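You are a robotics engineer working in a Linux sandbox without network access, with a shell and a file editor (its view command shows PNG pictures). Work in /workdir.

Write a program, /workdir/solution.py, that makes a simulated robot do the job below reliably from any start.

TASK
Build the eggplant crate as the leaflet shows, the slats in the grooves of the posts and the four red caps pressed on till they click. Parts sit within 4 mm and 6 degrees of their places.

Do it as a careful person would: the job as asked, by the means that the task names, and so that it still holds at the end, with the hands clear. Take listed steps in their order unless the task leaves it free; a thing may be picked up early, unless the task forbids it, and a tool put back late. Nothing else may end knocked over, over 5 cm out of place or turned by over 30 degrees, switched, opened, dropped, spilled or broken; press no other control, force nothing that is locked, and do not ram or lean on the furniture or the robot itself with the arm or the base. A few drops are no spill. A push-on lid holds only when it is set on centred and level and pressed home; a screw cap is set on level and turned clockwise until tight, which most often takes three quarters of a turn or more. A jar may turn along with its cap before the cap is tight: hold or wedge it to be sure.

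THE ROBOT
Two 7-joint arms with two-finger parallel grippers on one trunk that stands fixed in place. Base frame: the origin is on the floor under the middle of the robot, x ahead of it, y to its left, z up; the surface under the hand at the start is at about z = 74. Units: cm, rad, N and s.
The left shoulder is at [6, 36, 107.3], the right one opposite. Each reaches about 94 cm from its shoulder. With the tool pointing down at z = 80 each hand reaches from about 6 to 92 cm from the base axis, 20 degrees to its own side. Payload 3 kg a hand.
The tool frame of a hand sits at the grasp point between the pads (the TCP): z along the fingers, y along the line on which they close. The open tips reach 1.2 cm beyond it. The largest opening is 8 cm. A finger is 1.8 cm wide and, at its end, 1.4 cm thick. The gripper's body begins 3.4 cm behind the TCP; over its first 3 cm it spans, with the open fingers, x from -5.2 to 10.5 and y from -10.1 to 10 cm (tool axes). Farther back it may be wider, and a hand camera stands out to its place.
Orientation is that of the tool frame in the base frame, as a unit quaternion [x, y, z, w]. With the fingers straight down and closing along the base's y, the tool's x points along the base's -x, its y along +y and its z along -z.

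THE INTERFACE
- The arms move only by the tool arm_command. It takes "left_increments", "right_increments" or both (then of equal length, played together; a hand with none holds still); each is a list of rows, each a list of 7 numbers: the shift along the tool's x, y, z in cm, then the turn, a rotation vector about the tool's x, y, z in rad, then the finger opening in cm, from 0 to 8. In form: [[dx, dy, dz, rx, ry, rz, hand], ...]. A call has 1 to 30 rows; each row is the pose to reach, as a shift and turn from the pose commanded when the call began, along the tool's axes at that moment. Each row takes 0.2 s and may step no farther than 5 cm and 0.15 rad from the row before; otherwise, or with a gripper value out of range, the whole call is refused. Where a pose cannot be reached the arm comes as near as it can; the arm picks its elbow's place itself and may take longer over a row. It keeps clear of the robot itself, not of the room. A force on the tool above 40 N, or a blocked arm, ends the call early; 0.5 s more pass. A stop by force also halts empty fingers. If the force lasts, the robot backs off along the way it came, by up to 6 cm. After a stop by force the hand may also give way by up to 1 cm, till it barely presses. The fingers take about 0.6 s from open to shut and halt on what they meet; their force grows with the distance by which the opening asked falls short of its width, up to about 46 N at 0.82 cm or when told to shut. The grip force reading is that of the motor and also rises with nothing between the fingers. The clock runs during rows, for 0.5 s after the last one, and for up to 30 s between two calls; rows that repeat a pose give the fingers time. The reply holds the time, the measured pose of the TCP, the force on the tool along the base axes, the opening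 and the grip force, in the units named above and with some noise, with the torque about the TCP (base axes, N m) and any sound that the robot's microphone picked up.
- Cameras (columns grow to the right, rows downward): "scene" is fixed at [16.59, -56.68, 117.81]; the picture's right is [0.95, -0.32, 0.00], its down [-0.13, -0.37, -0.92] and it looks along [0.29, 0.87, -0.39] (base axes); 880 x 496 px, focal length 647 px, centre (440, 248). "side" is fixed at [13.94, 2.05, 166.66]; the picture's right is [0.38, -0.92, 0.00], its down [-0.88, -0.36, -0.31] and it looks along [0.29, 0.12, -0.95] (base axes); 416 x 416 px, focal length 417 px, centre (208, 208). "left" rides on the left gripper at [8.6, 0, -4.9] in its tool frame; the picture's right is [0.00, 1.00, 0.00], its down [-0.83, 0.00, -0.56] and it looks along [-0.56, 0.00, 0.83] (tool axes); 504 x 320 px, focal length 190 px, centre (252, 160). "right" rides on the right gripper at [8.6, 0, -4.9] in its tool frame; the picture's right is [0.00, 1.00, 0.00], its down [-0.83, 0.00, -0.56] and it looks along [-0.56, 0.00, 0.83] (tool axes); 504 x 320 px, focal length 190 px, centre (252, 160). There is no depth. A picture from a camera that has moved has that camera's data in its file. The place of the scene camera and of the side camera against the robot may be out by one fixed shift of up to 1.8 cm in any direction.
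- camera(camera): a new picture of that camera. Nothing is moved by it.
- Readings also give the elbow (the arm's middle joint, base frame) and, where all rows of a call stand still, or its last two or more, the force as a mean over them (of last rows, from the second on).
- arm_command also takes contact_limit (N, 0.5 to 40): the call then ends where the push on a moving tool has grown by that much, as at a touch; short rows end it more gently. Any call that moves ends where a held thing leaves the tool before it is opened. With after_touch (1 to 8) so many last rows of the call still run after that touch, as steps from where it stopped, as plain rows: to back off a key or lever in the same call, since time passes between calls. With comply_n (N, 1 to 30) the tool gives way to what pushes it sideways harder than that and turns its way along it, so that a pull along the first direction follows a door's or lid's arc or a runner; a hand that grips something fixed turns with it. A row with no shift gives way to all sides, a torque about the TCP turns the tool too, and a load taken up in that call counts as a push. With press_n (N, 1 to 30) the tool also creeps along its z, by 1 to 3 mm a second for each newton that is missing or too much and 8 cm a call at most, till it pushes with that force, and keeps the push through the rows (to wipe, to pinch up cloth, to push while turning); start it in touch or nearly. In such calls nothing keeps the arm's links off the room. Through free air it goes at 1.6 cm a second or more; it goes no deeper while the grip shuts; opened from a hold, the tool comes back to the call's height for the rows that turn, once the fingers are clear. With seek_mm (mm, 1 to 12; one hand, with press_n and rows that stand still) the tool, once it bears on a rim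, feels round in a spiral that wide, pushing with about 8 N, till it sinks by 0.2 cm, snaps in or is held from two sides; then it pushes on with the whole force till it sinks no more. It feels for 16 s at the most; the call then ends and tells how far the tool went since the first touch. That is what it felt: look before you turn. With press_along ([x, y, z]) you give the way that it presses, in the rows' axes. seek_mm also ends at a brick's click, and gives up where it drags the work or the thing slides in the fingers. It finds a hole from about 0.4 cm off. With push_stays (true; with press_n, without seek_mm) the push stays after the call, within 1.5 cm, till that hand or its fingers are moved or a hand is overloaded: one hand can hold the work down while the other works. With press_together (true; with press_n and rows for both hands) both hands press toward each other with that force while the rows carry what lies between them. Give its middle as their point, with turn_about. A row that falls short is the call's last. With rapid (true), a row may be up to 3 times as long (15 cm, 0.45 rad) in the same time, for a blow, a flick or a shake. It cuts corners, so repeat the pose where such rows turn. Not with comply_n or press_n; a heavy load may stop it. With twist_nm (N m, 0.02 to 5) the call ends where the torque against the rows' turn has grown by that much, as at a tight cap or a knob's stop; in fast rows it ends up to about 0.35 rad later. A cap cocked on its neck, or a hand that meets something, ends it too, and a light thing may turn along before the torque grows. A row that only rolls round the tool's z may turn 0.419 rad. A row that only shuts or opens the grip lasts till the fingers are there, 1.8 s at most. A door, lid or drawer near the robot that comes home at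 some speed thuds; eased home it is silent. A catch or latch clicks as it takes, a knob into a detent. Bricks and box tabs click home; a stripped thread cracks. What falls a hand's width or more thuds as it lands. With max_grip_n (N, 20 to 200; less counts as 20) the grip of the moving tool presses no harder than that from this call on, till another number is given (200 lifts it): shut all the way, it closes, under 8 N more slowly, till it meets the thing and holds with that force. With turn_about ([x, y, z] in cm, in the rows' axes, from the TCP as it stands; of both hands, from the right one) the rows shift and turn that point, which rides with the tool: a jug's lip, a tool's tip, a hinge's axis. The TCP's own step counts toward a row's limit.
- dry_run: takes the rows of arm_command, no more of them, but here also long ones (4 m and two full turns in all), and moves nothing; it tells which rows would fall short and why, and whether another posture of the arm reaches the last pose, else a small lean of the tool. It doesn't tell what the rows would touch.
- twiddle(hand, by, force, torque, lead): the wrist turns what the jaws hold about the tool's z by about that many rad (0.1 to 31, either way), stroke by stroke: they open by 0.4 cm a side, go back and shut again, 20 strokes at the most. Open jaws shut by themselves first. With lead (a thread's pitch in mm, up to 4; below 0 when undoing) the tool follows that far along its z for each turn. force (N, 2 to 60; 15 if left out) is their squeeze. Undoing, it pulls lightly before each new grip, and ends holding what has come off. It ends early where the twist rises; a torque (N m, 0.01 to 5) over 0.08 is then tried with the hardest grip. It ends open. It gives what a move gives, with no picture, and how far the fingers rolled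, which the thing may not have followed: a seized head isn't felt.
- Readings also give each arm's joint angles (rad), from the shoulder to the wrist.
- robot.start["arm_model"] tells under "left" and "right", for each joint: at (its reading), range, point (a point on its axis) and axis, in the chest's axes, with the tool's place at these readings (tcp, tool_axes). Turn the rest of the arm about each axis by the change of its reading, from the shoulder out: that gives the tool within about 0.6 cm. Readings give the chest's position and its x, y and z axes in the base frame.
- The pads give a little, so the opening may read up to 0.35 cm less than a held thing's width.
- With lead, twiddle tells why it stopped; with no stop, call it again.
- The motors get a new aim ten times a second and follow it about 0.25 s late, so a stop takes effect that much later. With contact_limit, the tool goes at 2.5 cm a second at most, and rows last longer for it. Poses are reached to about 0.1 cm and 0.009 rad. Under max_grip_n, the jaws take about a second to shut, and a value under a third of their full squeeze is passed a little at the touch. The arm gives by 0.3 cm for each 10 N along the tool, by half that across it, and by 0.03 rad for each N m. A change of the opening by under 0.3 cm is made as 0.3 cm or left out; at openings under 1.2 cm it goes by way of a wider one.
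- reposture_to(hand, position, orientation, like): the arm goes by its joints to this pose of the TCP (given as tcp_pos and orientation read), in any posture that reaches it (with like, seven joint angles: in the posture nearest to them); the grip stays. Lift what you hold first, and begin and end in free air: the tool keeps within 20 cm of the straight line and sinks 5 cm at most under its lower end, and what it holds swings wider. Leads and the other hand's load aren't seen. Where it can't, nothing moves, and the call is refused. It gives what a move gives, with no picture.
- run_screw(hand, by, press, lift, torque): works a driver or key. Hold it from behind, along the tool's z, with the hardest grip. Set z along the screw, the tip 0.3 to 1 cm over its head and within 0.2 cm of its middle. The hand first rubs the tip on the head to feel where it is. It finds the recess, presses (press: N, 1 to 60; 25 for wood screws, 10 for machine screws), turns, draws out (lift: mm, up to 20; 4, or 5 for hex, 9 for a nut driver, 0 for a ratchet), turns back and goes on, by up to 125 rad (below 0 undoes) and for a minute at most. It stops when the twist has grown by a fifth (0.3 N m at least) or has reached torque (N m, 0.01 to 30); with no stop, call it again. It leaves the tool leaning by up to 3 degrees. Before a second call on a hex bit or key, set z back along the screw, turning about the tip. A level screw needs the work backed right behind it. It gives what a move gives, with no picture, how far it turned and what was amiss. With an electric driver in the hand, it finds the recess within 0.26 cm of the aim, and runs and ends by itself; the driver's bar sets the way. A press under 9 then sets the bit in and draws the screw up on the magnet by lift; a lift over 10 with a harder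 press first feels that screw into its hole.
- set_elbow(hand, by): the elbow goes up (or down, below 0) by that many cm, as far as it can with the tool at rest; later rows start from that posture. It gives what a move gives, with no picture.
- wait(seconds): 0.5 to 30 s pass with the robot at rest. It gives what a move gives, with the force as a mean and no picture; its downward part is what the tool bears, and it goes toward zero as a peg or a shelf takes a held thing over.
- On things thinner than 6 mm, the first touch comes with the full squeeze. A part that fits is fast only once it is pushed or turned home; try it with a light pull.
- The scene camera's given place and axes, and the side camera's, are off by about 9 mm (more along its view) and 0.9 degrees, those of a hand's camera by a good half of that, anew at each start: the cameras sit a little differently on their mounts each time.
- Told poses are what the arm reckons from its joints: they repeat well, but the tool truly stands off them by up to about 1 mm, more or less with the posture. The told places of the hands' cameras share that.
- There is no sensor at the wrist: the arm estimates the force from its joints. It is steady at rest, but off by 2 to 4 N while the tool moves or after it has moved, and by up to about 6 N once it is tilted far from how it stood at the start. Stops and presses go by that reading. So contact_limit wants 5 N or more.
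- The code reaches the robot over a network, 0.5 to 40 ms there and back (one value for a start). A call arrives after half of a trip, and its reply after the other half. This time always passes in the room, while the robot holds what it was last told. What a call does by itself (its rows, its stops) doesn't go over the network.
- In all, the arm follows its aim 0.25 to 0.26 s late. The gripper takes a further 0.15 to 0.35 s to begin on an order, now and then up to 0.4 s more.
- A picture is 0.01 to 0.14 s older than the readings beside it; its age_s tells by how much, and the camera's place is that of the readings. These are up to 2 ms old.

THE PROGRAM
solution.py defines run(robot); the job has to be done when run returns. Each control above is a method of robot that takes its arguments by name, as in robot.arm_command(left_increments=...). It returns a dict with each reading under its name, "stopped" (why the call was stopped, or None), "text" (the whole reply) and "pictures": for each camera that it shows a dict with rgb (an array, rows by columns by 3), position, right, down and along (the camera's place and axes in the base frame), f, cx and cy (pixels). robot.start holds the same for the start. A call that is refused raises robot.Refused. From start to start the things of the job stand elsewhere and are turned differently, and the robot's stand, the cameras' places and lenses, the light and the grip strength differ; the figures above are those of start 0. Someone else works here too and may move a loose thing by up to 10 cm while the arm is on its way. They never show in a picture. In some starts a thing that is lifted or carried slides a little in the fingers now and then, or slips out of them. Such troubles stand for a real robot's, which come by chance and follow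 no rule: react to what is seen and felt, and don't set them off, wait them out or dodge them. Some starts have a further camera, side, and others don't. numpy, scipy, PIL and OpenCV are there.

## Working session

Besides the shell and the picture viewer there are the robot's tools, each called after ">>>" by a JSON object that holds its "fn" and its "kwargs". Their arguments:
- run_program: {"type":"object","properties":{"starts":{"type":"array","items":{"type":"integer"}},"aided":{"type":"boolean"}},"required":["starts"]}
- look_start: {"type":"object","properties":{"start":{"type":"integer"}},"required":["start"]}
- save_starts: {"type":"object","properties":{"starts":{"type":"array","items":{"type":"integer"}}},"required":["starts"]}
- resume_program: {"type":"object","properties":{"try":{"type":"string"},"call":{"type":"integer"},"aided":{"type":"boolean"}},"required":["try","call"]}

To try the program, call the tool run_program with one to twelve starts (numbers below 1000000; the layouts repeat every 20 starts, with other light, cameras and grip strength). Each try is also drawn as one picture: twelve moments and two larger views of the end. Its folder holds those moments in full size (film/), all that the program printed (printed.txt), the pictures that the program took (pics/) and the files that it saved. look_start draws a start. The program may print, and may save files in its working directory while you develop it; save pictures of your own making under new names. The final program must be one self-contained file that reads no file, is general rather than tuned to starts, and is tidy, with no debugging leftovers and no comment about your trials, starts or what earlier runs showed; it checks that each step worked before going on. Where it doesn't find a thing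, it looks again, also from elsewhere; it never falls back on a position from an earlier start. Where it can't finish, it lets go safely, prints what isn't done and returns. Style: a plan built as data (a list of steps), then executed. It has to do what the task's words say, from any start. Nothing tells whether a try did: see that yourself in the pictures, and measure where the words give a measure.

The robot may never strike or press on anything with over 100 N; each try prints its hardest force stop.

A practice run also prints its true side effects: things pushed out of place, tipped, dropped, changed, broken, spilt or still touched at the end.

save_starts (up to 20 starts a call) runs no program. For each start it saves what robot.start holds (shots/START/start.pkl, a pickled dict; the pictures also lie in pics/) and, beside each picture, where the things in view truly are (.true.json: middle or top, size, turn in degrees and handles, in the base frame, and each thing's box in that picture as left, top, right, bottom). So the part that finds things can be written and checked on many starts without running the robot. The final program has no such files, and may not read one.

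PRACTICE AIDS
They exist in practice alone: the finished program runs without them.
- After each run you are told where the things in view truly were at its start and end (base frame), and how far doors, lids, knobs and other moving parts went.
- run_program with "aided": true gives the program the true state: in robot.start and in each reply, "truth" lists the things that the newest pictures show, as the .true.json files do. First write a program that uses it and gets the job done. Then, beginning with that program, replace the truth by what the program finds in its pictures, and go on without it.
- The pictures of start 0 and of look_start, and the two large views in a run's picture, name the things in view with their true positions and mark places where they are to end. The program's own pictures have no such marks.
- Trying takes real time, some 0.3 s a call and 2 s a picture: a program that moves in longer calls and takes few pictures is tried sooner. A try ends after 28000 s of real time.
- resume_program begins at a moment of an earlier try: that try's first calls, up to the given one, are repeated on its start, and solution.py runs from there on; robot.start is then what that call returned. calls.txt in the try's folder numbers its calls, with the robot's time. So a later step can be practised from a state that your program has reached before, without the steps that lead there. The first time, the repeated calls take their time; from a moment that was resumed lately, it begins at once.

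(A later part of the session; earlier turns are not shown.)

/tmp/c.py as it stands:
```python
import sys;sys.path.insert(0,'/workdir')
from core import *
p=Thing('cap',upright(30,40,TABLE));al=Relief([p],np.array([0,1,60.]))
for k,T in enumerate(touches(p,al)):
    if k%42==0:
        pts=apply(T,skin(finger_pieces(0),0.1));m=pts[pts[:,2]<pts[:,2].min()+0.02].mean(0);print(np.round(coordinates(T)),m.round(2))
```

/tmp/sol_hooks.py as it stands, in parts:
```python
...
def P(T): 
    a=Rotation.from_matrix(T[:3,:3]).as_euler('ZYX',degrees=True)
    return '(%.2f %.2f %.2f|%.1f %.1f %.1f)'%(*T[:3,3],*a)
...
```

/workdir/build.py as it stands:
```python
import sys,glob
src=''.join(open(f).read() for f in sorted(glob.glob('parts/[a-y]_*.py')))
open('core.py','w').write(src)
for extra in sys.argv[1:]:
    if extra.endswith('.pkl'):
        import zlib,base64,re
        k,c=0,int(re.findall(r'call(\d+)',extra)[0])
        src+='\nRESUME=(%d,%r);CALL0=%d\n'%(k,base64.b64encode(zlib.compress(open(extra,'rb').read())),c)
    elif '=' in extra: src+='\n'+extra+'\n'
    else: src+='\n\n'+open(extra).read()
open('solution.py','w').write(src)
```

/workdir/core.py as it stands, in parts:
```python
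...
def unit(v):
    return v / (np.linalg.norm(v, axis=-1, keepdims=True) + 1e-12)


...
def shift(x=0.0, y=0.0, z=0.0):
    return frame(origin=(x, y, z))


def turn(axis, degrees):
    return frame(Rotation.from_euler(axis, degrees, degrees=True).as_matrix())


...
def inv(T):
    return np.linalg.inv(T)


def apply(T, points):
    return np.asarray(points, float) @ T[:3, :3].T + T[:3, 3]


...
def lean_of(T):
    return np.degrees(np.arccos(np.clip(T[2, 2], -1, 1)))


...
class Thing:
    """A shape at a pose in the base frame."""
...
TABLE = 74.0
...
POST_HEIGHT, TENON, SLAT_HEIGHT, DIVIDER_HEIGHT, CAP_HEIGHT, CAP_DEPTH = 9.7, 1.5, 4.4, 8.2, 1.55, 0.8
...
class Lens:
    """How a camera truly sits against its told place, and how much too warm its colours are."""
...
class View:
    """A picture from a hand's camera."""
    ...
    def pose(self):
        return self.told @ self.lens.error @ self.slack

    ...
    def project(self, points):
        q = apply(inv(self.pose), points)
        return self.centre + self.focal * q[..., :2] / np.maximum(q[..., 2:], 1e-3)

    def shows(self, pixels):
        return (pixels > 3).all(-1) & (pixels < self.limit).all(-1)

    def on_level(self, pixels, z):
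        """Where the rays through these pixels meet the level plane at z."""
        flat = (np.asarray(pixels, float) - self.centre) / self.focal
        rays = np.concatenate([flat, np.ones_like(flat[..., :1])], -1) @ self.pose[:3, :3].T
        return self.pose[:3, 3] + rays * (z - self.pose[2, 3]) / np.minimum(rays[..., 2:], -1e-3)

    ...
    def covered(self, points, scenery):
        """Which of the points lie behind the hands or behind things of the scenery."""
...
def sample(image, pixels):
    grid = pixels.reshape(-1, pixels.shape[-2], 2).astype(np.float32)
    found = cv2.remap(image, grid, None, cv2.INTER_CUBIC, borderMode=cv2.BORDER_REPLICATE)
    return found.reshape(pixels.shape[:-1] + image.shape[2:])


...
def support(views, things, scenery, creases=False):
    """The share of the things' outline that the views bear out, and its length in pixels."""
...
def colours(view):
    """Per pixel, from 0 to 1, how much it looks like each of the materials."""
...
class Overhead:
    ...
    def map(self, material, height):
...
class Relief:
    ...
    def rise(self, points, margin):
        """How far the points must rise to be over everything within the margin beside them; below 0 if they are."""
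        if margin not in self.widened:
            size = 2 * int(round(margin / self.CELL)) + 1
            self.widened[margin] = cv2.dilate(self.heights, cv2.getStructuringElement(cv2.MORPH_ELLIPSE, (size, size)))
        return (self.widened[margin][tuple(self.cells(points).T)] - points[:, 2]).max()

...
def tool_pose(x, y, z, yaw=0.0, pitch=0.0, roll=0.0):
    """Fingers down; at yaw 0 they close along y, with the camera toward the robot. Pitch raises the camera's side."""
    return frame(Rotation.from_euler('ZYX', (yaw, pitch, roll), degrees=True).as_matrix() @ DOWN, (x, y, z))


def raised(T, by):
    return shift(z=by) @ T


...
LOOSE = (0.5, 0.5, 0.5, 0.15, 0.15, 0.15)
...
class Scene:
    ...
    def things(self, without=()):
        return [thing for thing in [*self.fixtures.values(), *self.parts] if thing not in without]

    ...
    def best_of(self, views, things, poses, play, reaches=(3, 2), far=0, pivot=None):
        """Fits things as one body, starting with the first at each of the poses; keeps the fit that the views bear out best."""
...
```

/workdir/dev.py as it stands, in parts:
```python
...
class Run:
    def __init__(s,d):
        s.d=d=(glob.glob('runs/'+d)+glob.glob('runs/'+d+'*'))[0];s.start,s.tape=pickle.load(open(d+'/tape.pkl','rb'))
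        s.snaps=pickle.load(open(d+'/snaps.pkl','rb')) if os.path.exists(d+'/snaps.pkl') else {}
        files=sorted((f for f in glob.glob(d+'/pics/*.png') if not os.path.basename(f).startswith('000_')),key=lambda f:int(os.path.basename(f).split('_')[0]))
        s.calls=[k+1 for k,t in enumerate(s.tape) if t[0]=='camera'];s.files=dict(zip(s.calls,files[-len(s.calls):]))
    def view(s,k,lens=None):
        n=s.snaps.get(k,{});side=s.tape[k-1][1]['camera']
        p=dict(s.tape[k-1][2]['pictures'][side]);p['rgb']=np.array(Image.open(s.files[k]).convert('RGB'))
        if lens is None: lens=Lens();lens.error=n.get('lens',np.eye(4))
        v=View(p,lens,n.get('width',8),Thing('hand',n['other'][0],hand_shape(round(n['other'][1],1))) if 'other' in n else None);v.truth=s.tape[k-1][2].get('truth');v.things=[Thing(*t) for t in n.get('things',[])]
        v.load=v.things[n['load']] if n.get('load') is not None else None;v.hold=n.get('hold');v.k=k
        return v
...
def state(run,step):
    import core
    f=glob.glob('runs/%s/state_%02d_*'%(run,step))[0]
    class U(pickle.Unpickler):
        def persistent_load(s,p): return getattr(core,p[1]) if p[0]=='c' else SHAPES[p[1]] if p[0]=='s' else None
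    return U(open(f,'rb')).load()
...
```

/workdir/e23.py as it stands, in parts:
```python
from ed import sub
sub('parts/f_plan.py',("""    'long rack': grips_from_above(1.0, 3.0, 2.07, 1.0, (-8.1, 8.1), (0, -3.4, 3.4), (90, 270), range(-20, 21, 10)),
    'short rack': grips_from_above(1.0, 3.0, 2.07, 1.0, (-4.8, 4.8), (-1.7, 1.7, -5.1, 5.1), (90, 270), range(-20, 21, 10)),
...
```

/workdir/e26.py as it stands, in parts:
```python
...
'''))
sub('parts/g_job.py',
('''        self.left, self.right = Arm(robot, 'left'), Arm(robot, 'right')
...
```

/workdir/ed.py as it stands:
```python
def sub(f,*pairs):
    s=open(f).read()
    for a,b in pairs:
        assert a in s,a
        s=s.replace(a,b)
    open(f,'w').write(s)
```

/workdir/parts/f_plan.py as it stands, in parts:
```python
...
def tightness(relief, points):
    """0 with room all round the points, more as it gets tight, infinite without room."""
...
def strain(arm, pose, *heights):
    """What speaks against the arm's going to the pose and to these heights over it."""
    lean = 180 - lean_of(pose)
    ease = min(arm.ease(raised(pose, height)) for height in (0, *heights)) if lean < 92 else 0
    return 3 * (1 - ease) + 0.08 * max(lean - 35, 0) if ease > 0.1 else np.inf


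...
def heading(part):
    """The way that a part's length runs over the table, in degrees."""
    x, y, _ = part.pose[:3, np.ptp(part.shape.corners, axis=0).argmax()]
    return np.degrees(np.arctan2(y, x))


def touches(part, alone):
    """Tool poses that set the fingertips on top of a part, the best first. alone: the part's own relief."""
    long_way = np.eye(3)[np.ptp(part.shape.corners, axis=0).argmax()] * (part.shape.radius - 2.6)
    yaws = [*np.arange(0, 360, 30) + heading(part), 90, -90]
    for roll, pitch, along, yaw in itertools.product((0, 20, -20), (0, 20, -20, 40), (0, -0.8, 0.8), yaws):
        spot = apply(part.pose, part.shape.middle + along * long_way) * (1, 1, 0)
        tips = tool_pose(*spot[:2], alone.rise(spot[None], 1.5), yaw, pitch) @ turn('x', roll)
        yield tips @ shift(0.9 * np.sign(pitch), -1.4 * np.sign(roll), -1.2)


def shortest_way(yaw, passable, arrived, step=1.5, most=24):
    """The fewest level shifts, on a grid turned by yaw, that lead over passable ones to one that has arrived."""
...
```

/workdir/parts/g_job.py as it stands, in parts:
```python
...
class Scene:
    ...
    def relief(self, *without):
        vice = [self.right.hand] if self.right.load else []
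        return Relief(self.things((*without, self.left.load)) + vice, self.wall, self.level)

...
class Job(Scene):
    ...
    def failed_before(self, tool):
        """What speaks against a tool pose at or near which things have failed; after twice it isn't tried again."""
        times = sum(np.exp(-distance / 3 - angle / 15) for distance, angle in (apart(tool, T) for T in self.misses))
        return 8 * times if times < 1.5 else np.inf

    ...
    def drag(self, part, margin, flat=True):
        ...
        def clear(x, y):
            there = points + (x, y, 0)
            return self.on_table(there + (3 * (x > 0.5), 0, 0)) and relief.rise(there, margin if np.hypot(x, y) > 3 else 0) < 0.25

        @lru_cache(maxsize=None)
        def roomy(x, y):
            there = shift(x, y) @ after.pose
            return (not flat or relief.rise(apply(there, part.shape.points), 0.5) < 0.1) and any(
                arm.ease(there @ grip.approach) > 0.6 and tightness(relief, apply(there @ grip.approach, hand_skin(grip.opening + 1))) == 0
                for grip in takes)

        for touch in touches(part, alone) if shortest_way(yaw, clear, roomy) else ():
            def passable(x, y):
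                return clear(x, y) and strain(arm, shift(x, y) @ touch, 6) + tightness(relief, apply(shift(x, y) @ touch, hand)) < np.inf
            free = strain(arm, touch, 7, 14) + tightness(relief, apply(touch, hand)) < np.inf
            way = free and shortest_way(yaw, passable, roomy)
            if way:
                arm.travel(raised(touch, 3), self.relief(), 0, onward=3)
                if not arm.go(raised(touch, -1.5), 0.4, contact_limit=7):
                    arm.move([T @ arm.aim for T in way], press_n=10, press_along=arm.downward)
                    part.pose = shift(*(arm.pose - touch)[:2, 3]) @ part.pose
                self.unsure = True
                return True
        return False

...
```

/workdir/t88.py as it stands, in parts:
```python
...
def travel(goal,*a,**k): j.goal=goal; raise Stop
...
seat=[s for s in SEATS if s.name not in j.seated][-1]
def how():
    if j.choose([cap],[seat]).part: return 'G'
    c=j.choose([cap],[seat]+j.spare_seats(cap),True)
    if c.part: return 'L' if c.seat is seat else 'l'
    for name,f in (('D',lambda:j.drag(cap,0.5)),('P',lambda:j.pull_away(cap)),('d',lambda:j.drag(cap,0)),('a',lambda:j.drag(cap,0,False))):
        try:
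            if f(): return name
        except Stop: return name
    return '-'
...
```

```bash
cd /workdir && cat > /tmp/e5.py <<'E'
import sys;sys.path.insert(0,'/workdir')
from ed import sub
sub('parts/f_plan.py',
('''    yaws = [*np.arange(0, 360, 30) + heading(part), 90, -90]
    for roll, pitch, along, yaw in itertools.product((0, 20, -20), (0, 20, -20, 40), (0, -0.8, 0.8), yaws):
        spot = apply(part.pose, part.shape.middle + along * long_way) * (1, 1, 0)
        tips = tool_pose(*spot[:2], alone.rise(spot[None], 1.5), yaw, pitch) @ turn('x', roll)
''','''    steep = itertools.product((0,), (0, 20, -20, 40), (0, -0.8, 0.8), range(0, 360, 30))
    slanting = itertools.product((0, 20, -20), (50, -40), (0,), range(0, 360, 10))
    for roll, pitch, along, yaw in itertools.chain(steep, slanting):
        spot = apply(part.pose, part.shape.middle + along * long_way) * (1, 1, 0)
        tips = tool_pose(*spot[:2], alone.rise(spot[None], 1.5), heading(part) + yaw, pitch, roll)
'''))
sub('parts/g_job.py',
('''        for touch in touches(part, alone) if shortest_way(yaw, clear, roomy) else ():
            def passable(x, y):
                return clear(x, y) and strain(arm, shift(x, y) @ touch, 6) + tightness(relief, apply(shift(x, y) @ touch, hand)) < np.inf
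            free = strain(arm, touch, 7, 14) + tightness(relief, apply(touch, hand)) < np.inf
            way = free and shortest_way(yaw, passable, roomy)
            if way:
                arm.travel(raised(touch, 3), self.relief(), 0, onward=3)
''','''        for headroom, touch in itertools.product((14, 6), touches(part, alone)) if shortest_way(yaw, clear, roomy) else ():
            def passable(x, y):
                return clear(x, y) and strain(arm, shift(x, y) @ touch, 6) + tightness(relief, apply(shift(x, y) @ touch, hand)) < np.inf
            free = strain(arm, touch, 6, headroom) + tightness(relief, apply(touch, hand)) + self.failed_before(touch) < np.inf
            way = free and shortest_way(yaw, passable, roomy)
            if way:
                self.misses.append(touch)
                arm.travel(raised(touch, 3), self.relief(), 0, onward=3)
'''))
E
python /tmp/e5.py; python build.py; python /tmp/c.py | tail -6; time python t88.py 028_start130 18 "(26,28,31,34,37)" "(1.8,2.3,3.2,4.5)" 2>&1 | tail
```

```text
[ 30.  40.  77. 180.  -0. -40.] [30.24 40.   75.55]
[  30.   40.   77. -120.   43.  -25.] [30.   40.   75.55]
[ 30.  40.  77. -60. -35. -20.] [30.   40.   75.55]
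[ 30.  38.  77.   7.  22. -38.] [30.61 37.39 74.82]
[ 28.  41.  77.  69. -53.   4.] [27.38 40.67 74.94]
[ 28.  39.  77. 113.  44.   0.] [27.43 39.22 74.82]
wall [-0.    1.   53.21] edge 25.0
gap  1.8 --- --- aaa PPD PPP
gap  2.3 --- -a- aa- PPP PPP
gap  3.2 aa- aa- aP- LLl Lll
gap  4.5 lLa a-- lGl lGl xxx
real	4m6.426s
user	4m4.921s
sys	0m1.581s
```

```bash
cd /workdir && sed -i 's/-1.4 \* np.sign(roll)/1.4 * np.sign(roll)/' parts/f_plan.py && python build.py && sed -i 's/^def how():/def how():\n    j.misses=[]/' t88.py && python /tmp/c.py | tail -4; time python t88.py 028_start130 18 "(26,28,31,34)" "(1.8,2.3,3.2,4.5)" 2>&1 | tail
```

```text
[ 30.  40.  77. -60. -35. -20.] [30.   40.   75.55]
[ 30.  41.  77.   7.  22. -38.] [30.   40.02 75.56]
[ 31.  40.  77.  69. -53.   4.] [30.02 39.99 75.56]
[ 31.  40.  77. 113.  44.   0.] [30.02 40.01 75.56]
wall [-0.    1.   53.21] edge 25.0
gap  1.8 --- --- --- PPP
gap  2.3 --- aaa aaa PPP
gap  3.2 aaa aLa lLa LLl
gap  4.5 lLa lGl lGl lGl
real	1m54.829s
user	1m54.030s
sys	0m0.969s
```

```bash
cd /workdir && python build.py hooks.py
```

```text
(no output)
```

>>> {"fn": "run_program", "kwargs": {"starts": [150,155], "aided": true}}

```text
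start 150: the program ran to its end; ended at 869 s after 431 calls; force stops 0; side effects: none; picture: runs/037_start150/film.png
truly, at the start (base frame, cm): crate floor middle [49.2, 14.4, 75.6], turned -86.0 degrees; corner post middle [36.8, 23.3, 80.1], turned -90.0 degrees; corner post middle [36.8, 17.9, 80.1], turned 0.0 degrees; corner post middle [36.8, 12.5, 80.1], turned -90.0 degrees; corner post middle [36.8, 7.1, 80.1], turned 180.0 degrees; long slat middle [46.6, 46.6, 77.0], turned 9.0 degrees; short slat middle [52.2, -3.5, 77.0], turned 32.0 degrees; long slat middle [47.1, 43.2, 77.0], turned 9.0 degrees; short slat middle [54.0, -6.4, 77.0], turned 32.0 degrees; long slat middle [47.7, 39.9, 77.0], turned 9.0 degrees; short slat middle [55.8, -9.3, 77.0], turned 32.0 degrees; long slat middle [48.2, 36.5, 77.0], turned 9.0 degrees; short slat middle [57.6, -12.2, 77.0], turned 32.0 degrees; divider middle [59.3, -15.1, 78.9], turned 32.0 degrees; corner cap middle [26.8, 13.8, 75.0], turned 45.0 degrees; corner cap middle [33.6, 43.1, 74.8], turned 85.0 degrees
truly, at the end (base frame, cm): crate floor middle [49.0, 14.4, 75.6], turned -86.0 degrees; corner post middle [42.2, 23.5, 80.0], turned -86.0 degrees; corner post middle [43.5, 4.5, 80.0], turned 4.0 degrees; corner post middle [54.5, 24.3, 80.0], turned -177.0 degrees; corner post middle [55.9, 5.4, 80.0], turned 94.0 degrees; long slat middle [42.9, 13.9, 82.4], turned -86.0 degrees; short slat middle [49.7, 4.9, 78.0], turned -176.0 degrees; long slat middle [55.2, 14.9, 82.4], turned -86.0 degrees; short slat middle [48.3, 23.9, 78.0], turned 4.0 degrees; long slat middle [42.8, 13.9, 78.0], turned -86.0 degrees; short slat middle [48.3, 23.9, 82.4], turned 4.0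 degrees; long slat middle [55.2, 14.9, 78.0], turned -86.0 degrees; short slat middle [49.8, 4.9, 82.4], turned 4.0 degrees; divider middle [49.0, 14.4, 79.9], turned 4.0 degrees; corner cap middle [54.5, 24.3, 85.6], turned 4.0 degrees; corner cap middle [42.2, 23.5, 85.6], turned 4.0 degrees
time 1328

start 155: the program ran to its end; ended at 1185 s after 877 calls; force stops 0; side effects: none; picture: runs/037_start155/film.png
truly, at the start (base frame, cm): crate floor middle [62.0, 24.8, 75.6], turned -86.0 degrees; corner post middle [46.5, 33.8, 80.1], turned -90.0 degrees; corner post middle [46.5, 28.4, 80.1], turned 0.0 degrees; corner post middle [46.5, 23.0, 80.1], turned -90.0 degrees; corner post middle [46.5, 17.6, 80.1], turned -180.0 degrees; long slat middle [56.0, 51.5, 77.0], turned 1.0 degrees; short slat middle [55.9, 4.7, 77.0], turned -3.0 degrees; long slat middle [56.0, 48.1, 77.0], turned 1.0 degrees; short slat middle [55.7, 1.3, 77.0], turned -3.0 degrees; long slat middle [56.1, 44.7, 77.0], turned 1.0 degrees; short slat middle [55.5, -2.1, 77.0], turned -3.0 degrees; long slat middle [56.1, 41.3, 77.0], turned 1.0 degrees; short slat middle [55.3, -5.5, 77.0], turned -3.0 degrees; divider middle [55.1, -8.9, 78.9], turned -3.0 degrees; corner cap middle [41.2, 47.7, 74.8], turned -44.0 degrees; corner cap middle [54.7, 58.2, 74.8], turned 5.0 degrees
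truly, at the end (base frame, cm): crate floor middle [62.3, 25.0, 75.6], turned -85.0 degrees; corner post middle [55.4, 33.9, 80.0], turned -84.0 degrees; corner post middle [56.9, 15.0, 80.0], turned 4.0 degrees; corner post middle [67.8, 34.9, 80.0], turned -175.0 degrees; corner post middle [69.3, 15.9, 80.0], turned 95.0 degrees; long slat middle [68.6, 25.4, 78.0], turned -86.0 degrees; short slat middle [63.2, 15.4, 78.0], turned 4.0 degrees; long slat middle [56.2, 24.4, 78.0], turned -85.0 degrees; short slat middle [61.6, 34.4, 78.0], turned 4.0 degrees; long slat middle [56.2, 24.5, 82.4], turned -86.0 degrees; short slat middle [63.2, 15.5, 82.4], turned 4.0 degrees; long slat middle [68.6, 25.3, 82.4], turned -85.0 degrees; short slat middle [61.7, 34.5, 82.4], turned 5.0 degrees; divider middle [62.4, 24.9, 79.9], turned 4.0 degrees; corner cap middle [67.8, 34.9, 85.6], turned -85.0 degrees; corner cap middle [55.4, 33.9, 85.6], turned 6.0 degrees
Mishap: the short slat slipped out of the fingers
time 1899
```

```bash
cd /workdir && ls runs/036_start155/pics | head -5; cat > rawtile.py <<'E'
"""rawtile.py RUN calls [crop] [zoom] [cols]: tiles a clean run's own pictures by call number"""
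import sys,glob,os,cv2,numpy as np
d=glob.glob('runs/'+sys.argv[1]+'*')[0]
calls=[int(l.split()[0]) for l in open(d+'/calls.txt') if l.split() and l.split()[-1]=='camera']
files=sorted((f for f in glob.glob(d+'/pics/*.png') if not os.path.basename(f).startswith('000_')),key=lambda f:int(os.path.basename(f).split('_')[0]))
F=dict(zip(calls,files[-len(calls):]));ims=[]
crop=eval(sys.argv[3]) if len(sys.argv)>3 else None;z=float(sys.argv[4]) if len(sys.argv)>4 else 1.3;cols=int(sys.argv[5]) if len(sys.argv)>5 else 2
for k in map(int,sys.argv[2].split(',')):
    im=cv2.imread(F[k])
    if crop: im=im[crop[1]:crop[3],crop[0]:crop[2]]
    im=cv2.resize(im,None,fx=z,fy=z,interpolation=cv2.INTER_CUBIC);cv2.putText(im,str(k),(5,20),0,0.7,(0,255,255),2);ims.append(im)
ims+=[ims[0]*0]*(-len(ims)%cols)
cv2.imwrite('v/a.png',np.vstack([np.hstack(ims[k:k+cols]) for k in range(0,len(ims),cols)]))
E
python rawtile.py 036_start155 413,416,422,428,429,434,435,491,500 "(130,80,380,300)" 2.2 3
```

```text
000_left.json
000_left.png
000_right.json
000_right.png
000_scene.json
```

View /workdir/v/a.png

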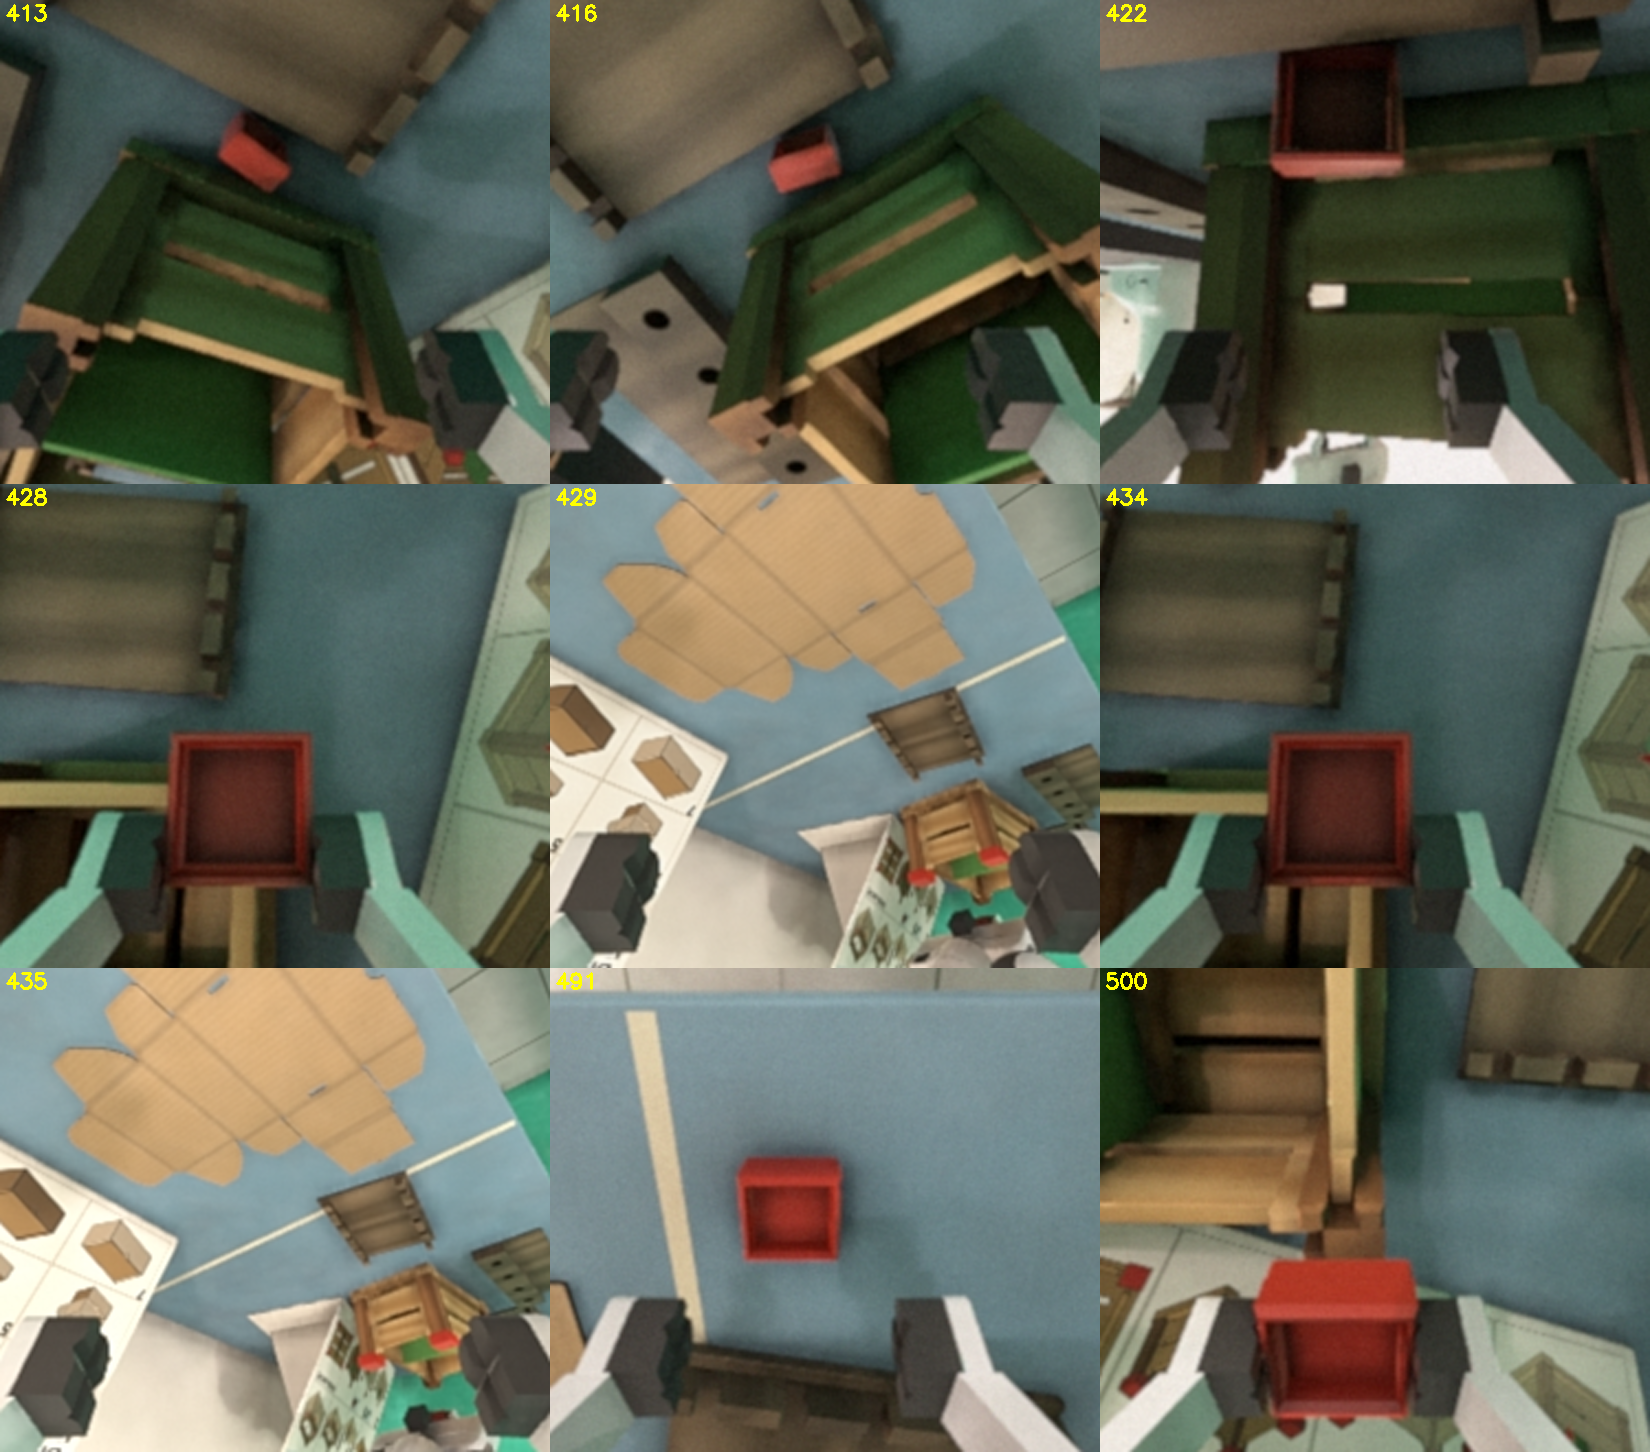

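```bash
cd /workdir && sed -n 1,215p parts/c_vision.py
```

```text
# ------------------------------------------------------------------ seeing

PADS = Thing('pads', shift(z=1000), pad_shape())


class Lens:
    """How a camera truly sits against its told place, and how much too warm its colours are."""

    def __init__(self):
        self.error, self.cast = np.eye(4), 0.0


class View:
    """A picture from a hand's camera."""

    def __init__(self, picture, lens, opening, other_hand=None):
        self.lens, self.slack = lens, np.eye(4)
        self.rgb = np.asarray(picture['rgb'], np.float32)
        self.soft = cv2.GaussianBlur(self.rgb, (0, 0), 0.7)
        self.focal, self.centre = picture['f'], np.array([picture['cx'], picture['cy']]) - 0.5
        self.limit = np.array(self.rgb.shape[1::-1]) - (4, 12)
        axes = Rotation.from_matrix(np.array([picture['right'], picture['down'], picture['along']], float).T).as_matrix()
        self.told = frame(axes, picture['position'])
        self.tool = self.told @ inv(MOUNT)
        self.fingers = Thing('fingers', self.tool, finger_shape(round(opening, 1)))
        self.hands = [self.fingers, other_hand] if other_hand else [self.fingers]

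    @property
    def pose(self):
        return self.told @ self.lens.error @ self.slack

    def of_pads(self):
        """The same picture as a view of PADS alone."""
        view = copy.copy(self)
        view.told, view.slack, view.hands = PADS.pose @ MOUNT, np.eye(4), []
        return view

    def project(self, points):
        q = apply(inv(self.pose), points)
        return self.centre + self.focal * q[..., :2] / np.maximum(q[..., 2:], 1e-3)

    def shows(self, pixels):
        return (pixels > 3).all(-1) & (pixels < self.limit).all(-1)

    def on_level(self, pixels, z):
        """Where the rays through these pixels meet the level plane at z."""
        flat = (np.asarray(pixels, float) - self.centre) / self.focal
        rays = np.concatenate([flat, np.ones_like(flat[..., :1])], -1) @ self.pose[:3, :3].T
        return self.pose[:3, 3] + rays * (z - self.pose[2, 3]) / np.minimum(rays[..., 2:], -1e-3)

    def mask(self, thing):
        """1 where the thing is in the picture."""
        mask = np.zeros(self.rgb.shape[:2], np.float32)
        for piece in thing.shape.pieces:
            corners = self.project(apply(thing.pose, piece)).clip(-4000, 4000).round().astype(np.int32)
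            cv2.fillConvexPoly(mask, cv2.convexHull(corners), 1)
        return mask

    def covered(self, points, scenery):
        """Which of the points lie behind the hands or behind things of the scenery."""
        hidden = np.zeros(len(points), bool)
        for thing in [*self.hands, *scenery]:
            back = inv(thing.pose)
            grown = 0.12 if thing in self.hands else -0.002
            hidden |= thing.shape.hides(apply(back, self.pose[:3, 3]), apply(back, points), grown)
        return hidden


def sample(image, pixels):
    grid = pixels.reshape(-1, pixels.shape[-2], 2).astype(np.float32)
    found = cv2.remap(image, grid, None, cv2.INTER_CUBIC, borderMode=cv2.BORDER_REPLICATE)
    return found.reshape(pixels.shape[:-1] + image.shape[2:])


class Edges:
    """The edges of a thing that a view should show, and the nearest edges that it does show."""

    def __init__(self, view, thing, scenery):
        self.view, self.thing, shape = view, thing, thing.shape
        to_camera = inv(view.pose) @ thing.pose
        to_eye = inv(to_camera)[:3, 3] - shape.points
        facing_a, facing_b = (to_eye * shape.face_a).sum(1), (to_eye * shape.face_b).sum(1)
        world, q = apply(thing.pose, shape.points), apply(to_camera, shape.points)
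        pixels = view.project(world)
        index = np.flatnonzero((np.maximum(facing_a, facing_b) > 0) & (q[:, 2] > 1.5) & view.shows(pixels) & (world[:, 2] > TABLE - 1))
        index = index[~view.covered(world[index], {*scenery, thing})]
        q, tangent = q[index], shape.tangents[index] @ to_camera[:3, :3].T
        along = view.focal * (tangent[:, :2] - q[:, :2] / q[:, 2:] * tangent[:, 2:]) / q[:, 2:]
        self.index, self.pixels, self.scale = index, pixels[index], np.linalg.norm(along, axis=1)
        self.normals = unit(along)[:, ::-1] * (-1, 1)
        self.outline = (facing_a * facing_b)[index] < 0
        self.length = shape.step[index] * self.scale
        self.offset = self.weight = self.strength = np.zeros(len(index))

    def slopes(self, reach):
        """Steps of half a pixel across the edges, and how steeply the colour changes at the inner ones."""
        across = np.arange(-reach - 1.5, reach + 1.51, 0.5)
        line = self.pixels[:, None] + across[:, None] * self.normals[:, None]
        along = (self.normals[:, ::-1] * (1, -1))[:, None]
        profile = sum(sample(self.view.soft, line + k * along) for k in (-1, 0, 1)) / 3
        return across, np.linalg.norm(profile[:, 2:] - profile[:, :-2], axis=2)

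    def search(self, reach):
        """Looks across each edge, up to reach pixels far, for the likeliest step in colour."""
        if len(self.index) == 0:
            return self
        across, slope = self.slopes(reach)
        peak = (slope[:, 1:-1] >= slope[:, :-2]) & (slope[:, 1:-1] > slope[:, 2:])
        merit = np.where(peak, np.minimum(slope[:, 1:-1], 25) * np.exp(-0.5 * (across[2:-2] / (0.6 * reach)) ** 2), 0)
        rows, best = np.arange(len(merit)), merit.argmax(1) + 1
        before, top, after = slope[rows, best - 1], slope[rows, best], slope[rows, best + 1]
        self.offset = across[best + 1] + 0.5 * np.clip(0.5 * (before - after) / np.minimum(before - 2 * top + after, -1e-6), -0.5, 0.5)
        self.strength = np.where(merit.max(1) > 0, top, 0)
        self.weight = np.minimum(self.length / 3, 1) * np.clip((self.strength - 3) / 10, 0, 1) * self.distinct()
        return self

    def distinct(self):
        """Less than 1 where an edge runs too near another one, or its own end, to be placed well."""
        shape, factor = self.thing.shape, np.ones(len(self.index))
        i, j = cKDTree(self.pixels).query_pairs(4.0, output_type='ndarray').T
        edge, gap = shape.edge[self.index], abs(((self.pixels[i] - self.pixels[j]) * self.normals[i]).sum(1))
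        crowded = (edge[i] != edge[j]) & (abs((self.normals[i] * self.normals[j]).sum(1)) > 0.9) & (gap > 0.3) & (gap < 2.5)
        factor[np.r_[i[crowded], j[crowded]]] = 0.15
        return np.where(shape.from_end[self.index] * self.scale < 1.5, 0.3, 1) * factor


def sweep(all_edges, far):
    """Shifts the edges together in the picture, by up to far pixels, to where they meet the most steps in colour."""
    all_edges = [edges for edges in all_edges if len(edges.index)]
    shifts = np.mgrid[-far:far + 1, -far:far + 1].reshape(2, -1).T
    merit = np.zeros(len(shifts))
    for edges in all_edges:
        slope = gaussian_filter1d(np.minimum(edges.slopes(int(1.5 * far))[1], 15), 2, axis=1)
        columns = np.round(2 * edges.normals @ shifts.T).astype(int) + slope.shape[1] // 2
        merit += edges.length @ np.take_along_axis(slope, columns, 1)
    best = shifts[(merit * (1 - 0.05 * (shifts ** 2).sum(1) / far ** 2)).argmax()]
    for edges in all_edges:
        edges.pixels = edges.pixels + best


def support(views, things, scenery, creases=False):
    """The share of the things' outline that the views bear out, and its length in pixels."""
    met = whole = 0.0
    for view, thing in itertools.product(views, things):
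        edges = Edges(view, thing, scenery).search(2)
        sharp = (thing.shape.face_a * thing.shape.face_b).sum(1)[edges.index] < 0.8
        length = edges.length * (edges.outline | (sharp & creases))
        met += (length * np.clip((edges.strength - 2) / 4, 0, 1) * np.clip(1.6 - abs(edges.offset), 0, 1)).sum()
        whole += length.sum()
    return met / max(whole, 1e-6), whole


class Group:
    """Things that are fitted as one rigid body. play: its likely shift (cm) and turn (rad) about the pivot."""

    def __init__(self, things, play, pivot=None):
        self.things, self.play = list(things), play
        self.pivot = self.origin = self.things[0].pose if pivot is None else pivot

    def move_to(self, pivot):
        change, self.pivot = pivot @ inv(self.pivot), pivot
        for thing in self.things:
            thing.pose = change @ thing.pose


STANDING = (2, 2, 0.02, 0.001, 0.001, 0.3)
LENS_PLAY = (0.5, 0.5, 0.5, 0.015, 0.015, 0.015)
ARM_PLAY = (0.04, 0.04, 0.04, 0.0007, 0.0007, 0.0007)
RIGID = (1e-6,) * 6


def fit(views, groups, scenery, reaches=(4, 3, 2, 2), lens=None, far=0):
    """Moves the groups, and the lens if one is given, till their edges lie on those in the views, at first up to far pixels off."""
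    count = len(groups)
    slack_play = ARM_PLAY if len(views) > 1 else RIGID
    stiffness = np.concatenate([g.play for g in groups] + [LENS_PLAY if lens else RIGID] + [slack_play] * len(views)) ** -2.0
    scenery, mount = {*scenery, *(thing for group in groups for thing in group.things)}, views[0].lens.error
    for round_, reach in enumerate(reaches):
        seen = []
        for (k, view), (i, group) in itertools.product(enumerate(views), enumerate(groups)):
            all_edges = [Edges(view, thing, scenery) for thing in group.things]
            if far and round_ < 2:
                sweep(all_edges, far)
            seen += [(k, i, edges.search(reach)) for edges in all_edges]
        for again in range(4):
            now = [inv(g.origin) @ g.pivot for g in groups] + [inv(mount) @ views[0].lens.error] + [v.slack for v in views]
            normal, pull = np.diag(stiffness), -stiffness * np.concatenate([untwist(T) for T in now])
            for k, i, edges in seen:
                if len(edges.index) < 3:
                    continue
                view, n = edges.view, edges.normals
                p = apply(inv(groups[i].pivot) @ edges.thing.pose, edges.thing.shape.points[edges.index])
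                to_camera = inv(view.pose) @ groups[i].pivot
                q = apply(to_camera, p)
                miss = ((edges.pixels - view.centre - view.focal * q[:, :2] / q[:, 2:]) * n).sum(1) + edges.offset
                by_point = view.focal / q[:, 2:] * np.c_[n, -(n * q[:, :2]).sum(1) / q[:, 2]]
                by_shift, by_camera = by_point @ to_camera[:3, :3], -np.c_[by_point, np.cross(q, by_point)]
                slopes = np.c_[by_shift, np.cross(p, by_shift), by_camera, by_camera]
                weight = edges.weight / (1 + ((miss if again else edges.offset) / (0.2 * reach)) ** 2) ** 2
                columns = (6 * np.array([[i], [count], [count + 1 + k]]) + np.arange(6)).ravel()
                normal[np.ix_(columns, columns)] += slopes.T @ (slopes * weight[:, None])
                pull[columns] += slopes.T @ (weight * miss)
            steps = np.linalg.solve(normal, pull).reshape(-1, 6)
            for group, step in zip(groups, steps):
                group.move_to(group.pivot @ twist(step))
            if lens:
                lens.error = lens.error @ twist(steps[count])
            for view, step in zip(views, steps[count + 1:]):
                view.slack = view.slack @ twist(step)


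def calibrate(views, groups, scenery):
    """Finds how the views' camera sits on its mount, from the groups and from the hand's own pads. Gives how well these then agree."""
```

```bash
cd /workdir && cat > t90.py <<'E'
from dev import *
import sys
def mottle(view,cap,things,z,half=1.25):
    points=apply(cap.pose,np.c_[np.mgrid[-half:half:11j,-half:half:11j].reshape(2,-1).T,np.full(121,z)])
    way=view.pose[:3,3]-points.mean(0);facing=unit(way)@cap.pose[:3,2]*np.sign(z-0.5)
    px=view.project(points)
    if facing<0.3 or np.linalg.norm(way)>32 or not view.shows(px).all() or view.covered(points,[t for t in things if t is not cap]).mean()>0.05: return None
    red=sample(view.soft,px[None])[0,:,0]
    a,b=np.percentile(red,(10,90))
    return (b-a)/np.median(red),facing,np.linalg.norm(way)
if __name__=='__main__':
  out=[]
  for d in sorted(glob.glob('runs/02[5-9]_*')+glob.glob('runs/03[2-7]_*')):
    if not os.path.exists(d+'/snaps.pkl'): continue
    r=Run(d[5:])
    ks=[k for k,n in r.snaps.items() if n['side']=='left' and k in r.files]
    odd=[k for k in ks if any(t[0]=='cap' and lean_of(t[1])>30 for t in r.snaps[k]['things'])]
    for k in odd[:60]+ks[10::12]:
        v=r.view(k)
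        for t in v.things:
            if t.kind=='cap' and t is not v.load:
                s=support([v],[t],v.things)[0]
                for z in (0,CAP_HEIGHT):
                    m=mottle(v,t,v.things,z)
                    if m and s>0.7: out.append((d[5:],k,z,lean_of(t.pose),*m,t.pose))
  pickle.dump(out,open('/tmp/mottle.pkl','wb'))
  for z in (0,CAP_HEIGHT):
    a=np.array([o[4] for o in out if o[2]==z]);print(z,len(a),np.percentile(a,(1,5,10,25,50,75,90,95,99)).round(3))
E
time python t90.py 2>&1 | tail
```

```text
0 1 [0.289 0.289 0.289 0.289 0.289 0.289 0.289 0.289 0.289]
1.55 573 [0.016 0.021 0.024 0.032 0.046 0.069 0.094 0.133 0.185]
real	0m30.230s
user	0m28.373s
sys	0m0.654s
```

```bash
cd /workdir && cat runs/036_start155/pics/$(ls runs/036_start155/pics | grep left.json | tail -1); cat > t91.py <<'E'
from dev import *
from t90 import mottle
d='runs/036_start155';r=Run('037_start155');last=[n for k,n in r.snaps.items() if n['side']=='left'][-1]
calls=[int(l.split()[0]) for l in open(d+'/calls.txt') if l.split() and l.split()[-1]=='camera']
files=sorted((f for f in glob.glob(d+'/pics/*.png') if not os.path.basename(f).startswith('000_')),key=lambda f:int(os.path.basename(f).split('_')[0]))
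F=dict(zip(calls,files[-len(calls):]))
lens=Lens();lens.error=last['lens']
def view(k,w=8):
    p=json.load(open(F[k][:-3]+'json'));p['rgb']=np.array(Image.open(F[k]).convert('RGB'));v=View(p,lens,w);v.k=k;return v
if __name__=='__main__':
    print([(k,os.path.basename(F[k])[4:5]) for k in calls if k>386])
E
python t91.py 2>&1 | tail -3
```

```text
{"position": [55.09, 37.21, 100.69], "right": [0.9958, 0.092, 0.0011], "down": [0.0917, -0.9905, -0.1024], "along": [-0.0083, 0.102, -0.9947], "f": 189.6, "cx": 252.0, "cy": 160.0, "age_s": 0.02}[(389, 'l'), (392, 'l'), (395, 'l'), (398, 'l'), (401, 'l'), (404, 'l'), (407, 'l'), (410, 'l'), (413, 'l'), (416, 'l'), (422, 'l'), (428, 'l'), (429, 'r'), (434, 'l'), (435, 'r'), (438, 'l'), (439, 'r'), (444, 'l'), (445, 'r'), (448, 'l'), (449, 'r'), (454, 'l'), (455, 'r'), (460, 'l'), (461, 'r'), (469, 'l'), (472, 'l'), (475, 'l'), (478, 'l'), (481, 'l'), (485, 'l'), (488, 'l'), (491, 'l'), (500, 'l'), (501, 'r'), (506, 'l'), (507, 'r'), (513, 'l'), (514, 'r'), (519, 'l'), (520, 'r'), (526, 'l'), (527, 'r'), (532, 'l'), (533, 'r'), (546, 'l'), (547, 'r'), (556, 'l'), (559, 'l'), (562, 'l'), (565, 'l'), (568, 'l'), (572, 'l'), (575, 'l'), (578, 'l'), (587, 'l'), (588, 'r'), (593, 'l'), (594, 'r'), (600, 'l'), (601, 'r'), (606, 'l'), (607, 'r'), (613, 'l'), (614, 'r'), (619, 'l'), (620, 'r'), (633, 'l'), (634, 'r'), (643, 'l'), (646, 'l'), (649, 'l'), (652, 'l'), (655, 'l'), (659, 'l'), (662, 'l'), (665, 'l'), (674, 'l'), (675, 'r'), (681, 'l'), (682, 'r'), (687, 'l'), (688, 'r'), (694, 'l'), (695, 'r'), (700, 'l'), (701, 'r'), (707, 'l'), (708, 'r'), (713, 'l'), (714, 'r'), (722, 'l'), (723, 'r'), (732, 'l'), (735, 'l'), (738, 'l'), (741, 'l'), (744, 'l'), (748, 'l'), (751, 'l'), (754, 'l'), (758, 'l'), (761, 'l'), (764, 'l'), (767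, 'l'), (770, 'l'), (774, 'l'), (777, 'l'), (780, 'l'), (783, 'l'), (786, 'l'), (789, 'l'), (792, 'l'), (796, 'l'), (808, 'l'), (809, 'r'), (818, 'l'), (821, 'l'), (824, 'l'), (827, 'l'), (830, 'l'), (834, 'l'), (837, 'l'), (840, 'l'), (843, 'l'), (846, 'l'), (849, 'l'), (852, 'l'), (855, 'l'), (864, 'l'), (865, 'r'), (871, 'l'), (876, 'l'), (879, 'l'), (882, 'l'), (885, 'l'), (888, 'l'), (891, 'l'), (894, 'l'), (900, 'l'), (901, 'r'), (907, 'l')]
```

```bash
cd /workdir && cat >> t91.py <<'E'
    j=state('037_start155',18);j.left.chain.wall=j.wall
    j.parts=[p for p in j.parts if p.kind!='cap' or p in j.seated.values()]
    for ks,seed in (((389,392,395,398,401,404,407,410,413,416,422),413),((469,472,475,478,481,485,488,491),491),((556,559,562,565,568,572,575,578),578),((732,735,738,741,744,748,751,754,758,761,764,767,770),770)):
        vs=[view(k) for k in ks];v=view(seed)
        n,lab,st,cen=cv2.connectedComponentsWithStats((colours(v)['red']>0.5).astype(np.uint8))
        i=1+np.argmin(np.linalg.norm(cen[1:]-(252,150),axis=1)+1000*(st[1:,4]<100));spot=v.on_level(cen[i],TABLE+1.3)
        cap=Thing('cap',np.eye(4));j.parts.append(cap)
        m=shift(*cap.shape.middle)
        poses=[shift(*spot[:2],TABLE+(1.53 if t==90 else 0.8))@turn('z',y)@turn('y',t)@inv(m) for y in range(0,180,15) for t in (0,90)]
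        j.best_of(vs,[cap],poses,LOOSE,(6,4,3,2),6)
        base=cap.pose
        for flip in (0,180):
            s=j.best_of(vs,[cap],[base@m@turn('x',flip)@inv(m)],LOOSE,(3,3,2))
            print(P(cap.pose),'share %.2f len %.0f'%support(vs,[cap],j.things(),True))
            for z in (0,CAP_HEIGHT): print('   ',z,[(v.k,*np.round(x,2).tolist()) for v in vs if (x:=mottle(v,cap,j.things(),z))])
        j.parts.remove(cap)
E
sed -i '/print(\[(k,os.path/d' t91.py; python t91.py 2>&1 | cut -c1-330 | tail -30
```

```text
(59.45 37.46 75.60|-88.3 89.5 -168.6) share 0.80 len 1607
    0 []
    1.55 [(395, 1.82, 0.37, 25.08), (398, 1.91, 0.34, 25.92), (413, 1.93, 0.32, 20.62), (422, 1.12, 0.89, 10.23)]
(59.69 39.02 75.60|111.9 89.8 -148.3) share 0.74 len 1775
    0 [(395, 1.81, 0.37, 25.06), (398, 1.94, 0.34, 25.9), (413, 1.88, 0.32, 20.59), (416, 1.72, 0.3, 20.72), (422, 1.24, 0.9, 10.2)]
    1.55 []
(41.20 -4.26 73.76|89.8 -0.1 -2.1) share 0.79 len 1115
    0 []
    1.55 [(469, 0.28, 0.93, 26.05), (472, 0.22, 0.96, 26.39), (475, 0.36, 0.9, 25.56), (478, 0.37, 0.92, 25.6), (481, 0.25, 0.98, 26.17), (491, 0.48, 0.84, 13.43)]
(41.02 -4.24 75.50|89.1 0.9 -179.5) share 0.74 len 1718
    0 [(469, 0.31, 0.91, 25.83), (472, 0.21, 0.95, 26.2), (475, 0.35, 0.9, 25.35), (478, 0.39, 0.93, 25.45), (481, 0.24, 0.98, 26.0), (491, 0.45, 0.82, 13.21)]
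    1.55 []
(41.16 -4.00 73.70|62.6 -4.6 -4.7) share 0.78 len 1186
    0 []
    1.55 [(556, 0.22, 0.95, 26.04), (559, 0.24, 0.98, 26.03), (562, 0.41, 0.88, 26.0), (565, 0.48, 0.87, 26.05), (568, 0.26, 0.96, 26.07), (578, 0.54, 0.87, 13.19)]
(40.96 -4.04 75.39|61.2 -2.1 173.7) share 0.68 len 1741
    0 [(556, 0.23, 0.95, 25.88), (559, 0.23, 0.97, 25.88), (562, 0.39, 0.9, 25.85), (565, 0.49, 0.89, 25.91), (568, 0.27, 0.96, 25.93), (578, 0.5, 0.88, 13.05)]
    1.55 []
(39.69 -9.93 73.98|88.0 -3.7 0.1) share 0.44 len 1843
    0 []
    1.55 [(732, 0.03, 0.88, 26.06), (735, 0.06, 0.99, 25.05), (738, 0.05, 0.74, 28.59), (741, 0.02, 0.78, 28.61), (744, 0.04, 0.94, 26.55), (754, 1.07, 0.57, 17.47), (758, 0.44, 0.89, 26.19), (761, 0.44, 0.99, 25.16), (764, 0.47, 0.75, 28.66), (767, 0.52, 0.79, 28.8), (770, 0.38, 0.94, 26.75)]
(39.72 -10.08 75.65|88.5 1.0 -179.8) share 0.45 len 2716
    0 [(732, 0.03, 0.9, 25.96), (735, 0.05, 1.0, 24.92), (738, 0.05, 0.79, 28.52), (741, 0.02, 0.82, 28.52), (744, 0.04, 0.96, 26.43), (754, 1.01, 0.63, 17.42), (758, 0.43, 0.91, 26.09), (761, 0.43, 1.0, 25.04), (764, 0.48, 0.8, 28.59), (767, 0.53, 0.83, 28.71), (770, 0.38, 0.96, 26.63)]
    1.55 []
```

```bash
cd /workdir && cat > t92.py <<'E'
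from dev import *
from t90 import mottle
o=pickle.load(open('/tmp/mottle.pkl','rb'));o=[x for x in o if x[2]>0]
a=np.array([x[4:7] for x in o])
for lo,hi in ((0.3,0.4),(0.4,0.5),(0.5,0.7),(0.7,0.85),(0.85,1.01)):
    s=a[(a[:,1]>=lo)&(a[:,1]<hi),0];print(lo,len(s),np.percentile(s,(50,90,97,100)).round(2) if len(s) else '')
for x in sorted(o,key=lambda x:-x[4])[:10]: print(x[:2],np.round(x[3:7],2))
held=[]
for d in sorted(glob.glob('runs/02[5-9]_*')+glob.glob('runs/03[2-7]_*')):
    if not os.path.exists(d+'/snaps.pkl'): continue
    r=Run(d[5:])
    for k,n in r.snaps.items():
        if n['side']=='left' and k in r.files and n.get('load') is not None and n['things'][n['load']][0]=='cap':
            v=r.view(k);ms=[mottle(v,v.load,[],CAP_HEIGHT,h) for h in (1.25,1.0)]
            if ms[0]: held.append((ms[0][0],ms[1][0],ms[0][1],d[5:],k))
print(len(held),np.percentile([h[0] for h in held],(50,90,97,100)).round(2),np.percentile([h[1] for h in held],(50,90,97,100)).round(2))
for h in sorted(held)[-6:]: print(np.round(h[:3],2),h[3:])
E
python t92.py 2>&1 | tail -24
```

```text
0.3 2 [0.14 0.22 0.24 0.24]
0.4 4 [0.05 0.06 0.06 0.06]
0.5 90 [0.06 0.12 0.16 0.25]
0.7 244 [0.05 0.11 0.16 0.33]
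0.85 233 [0.04 0.08 0.11 0.18]
('026_start93', 420) [ 0.    0.33  0.76 18.66]
('033_start133', 341) [ 0.    0.25  0.66 24.69]
('026_start84', 940) [89.99  0.24  0.33 22.14]
('026_start84', 190) [ 4.42  0.22  0.7  28.07]
('026_start95', 176) [ 0.    0.2   0.84 16.89]
('033_start144', 91) [ 8.02  0.19  0.84 20.47]
('026_start93', 506) [ 0.    0.18  0.95 25.45]
('026_start85', 580) [ 5.32  0.18  0.7  27.36]
('029_start121', 1678) [ 0.    0.18  0.8  13.5 ]
('029_start126', 540) [ 0.    0.18  0.84 13.32]
235 [0.32 0.66 1.   1.3 ] [0.18 0.51 0.8  1.51]
[1.09 0.92 0.94] ('029_start120', 516)
[1.11 0.8  0.88] ('028_start125', 674)
[1.18 1.02 0.87] ('028_start130', 670)
[1.21 0.96 0.89] ('027_start110', 515)
[1.29 1.51 0.52] ('027_start103', 1475)
[1.3  1.42 0.63] ('027_start103', 1489)
```

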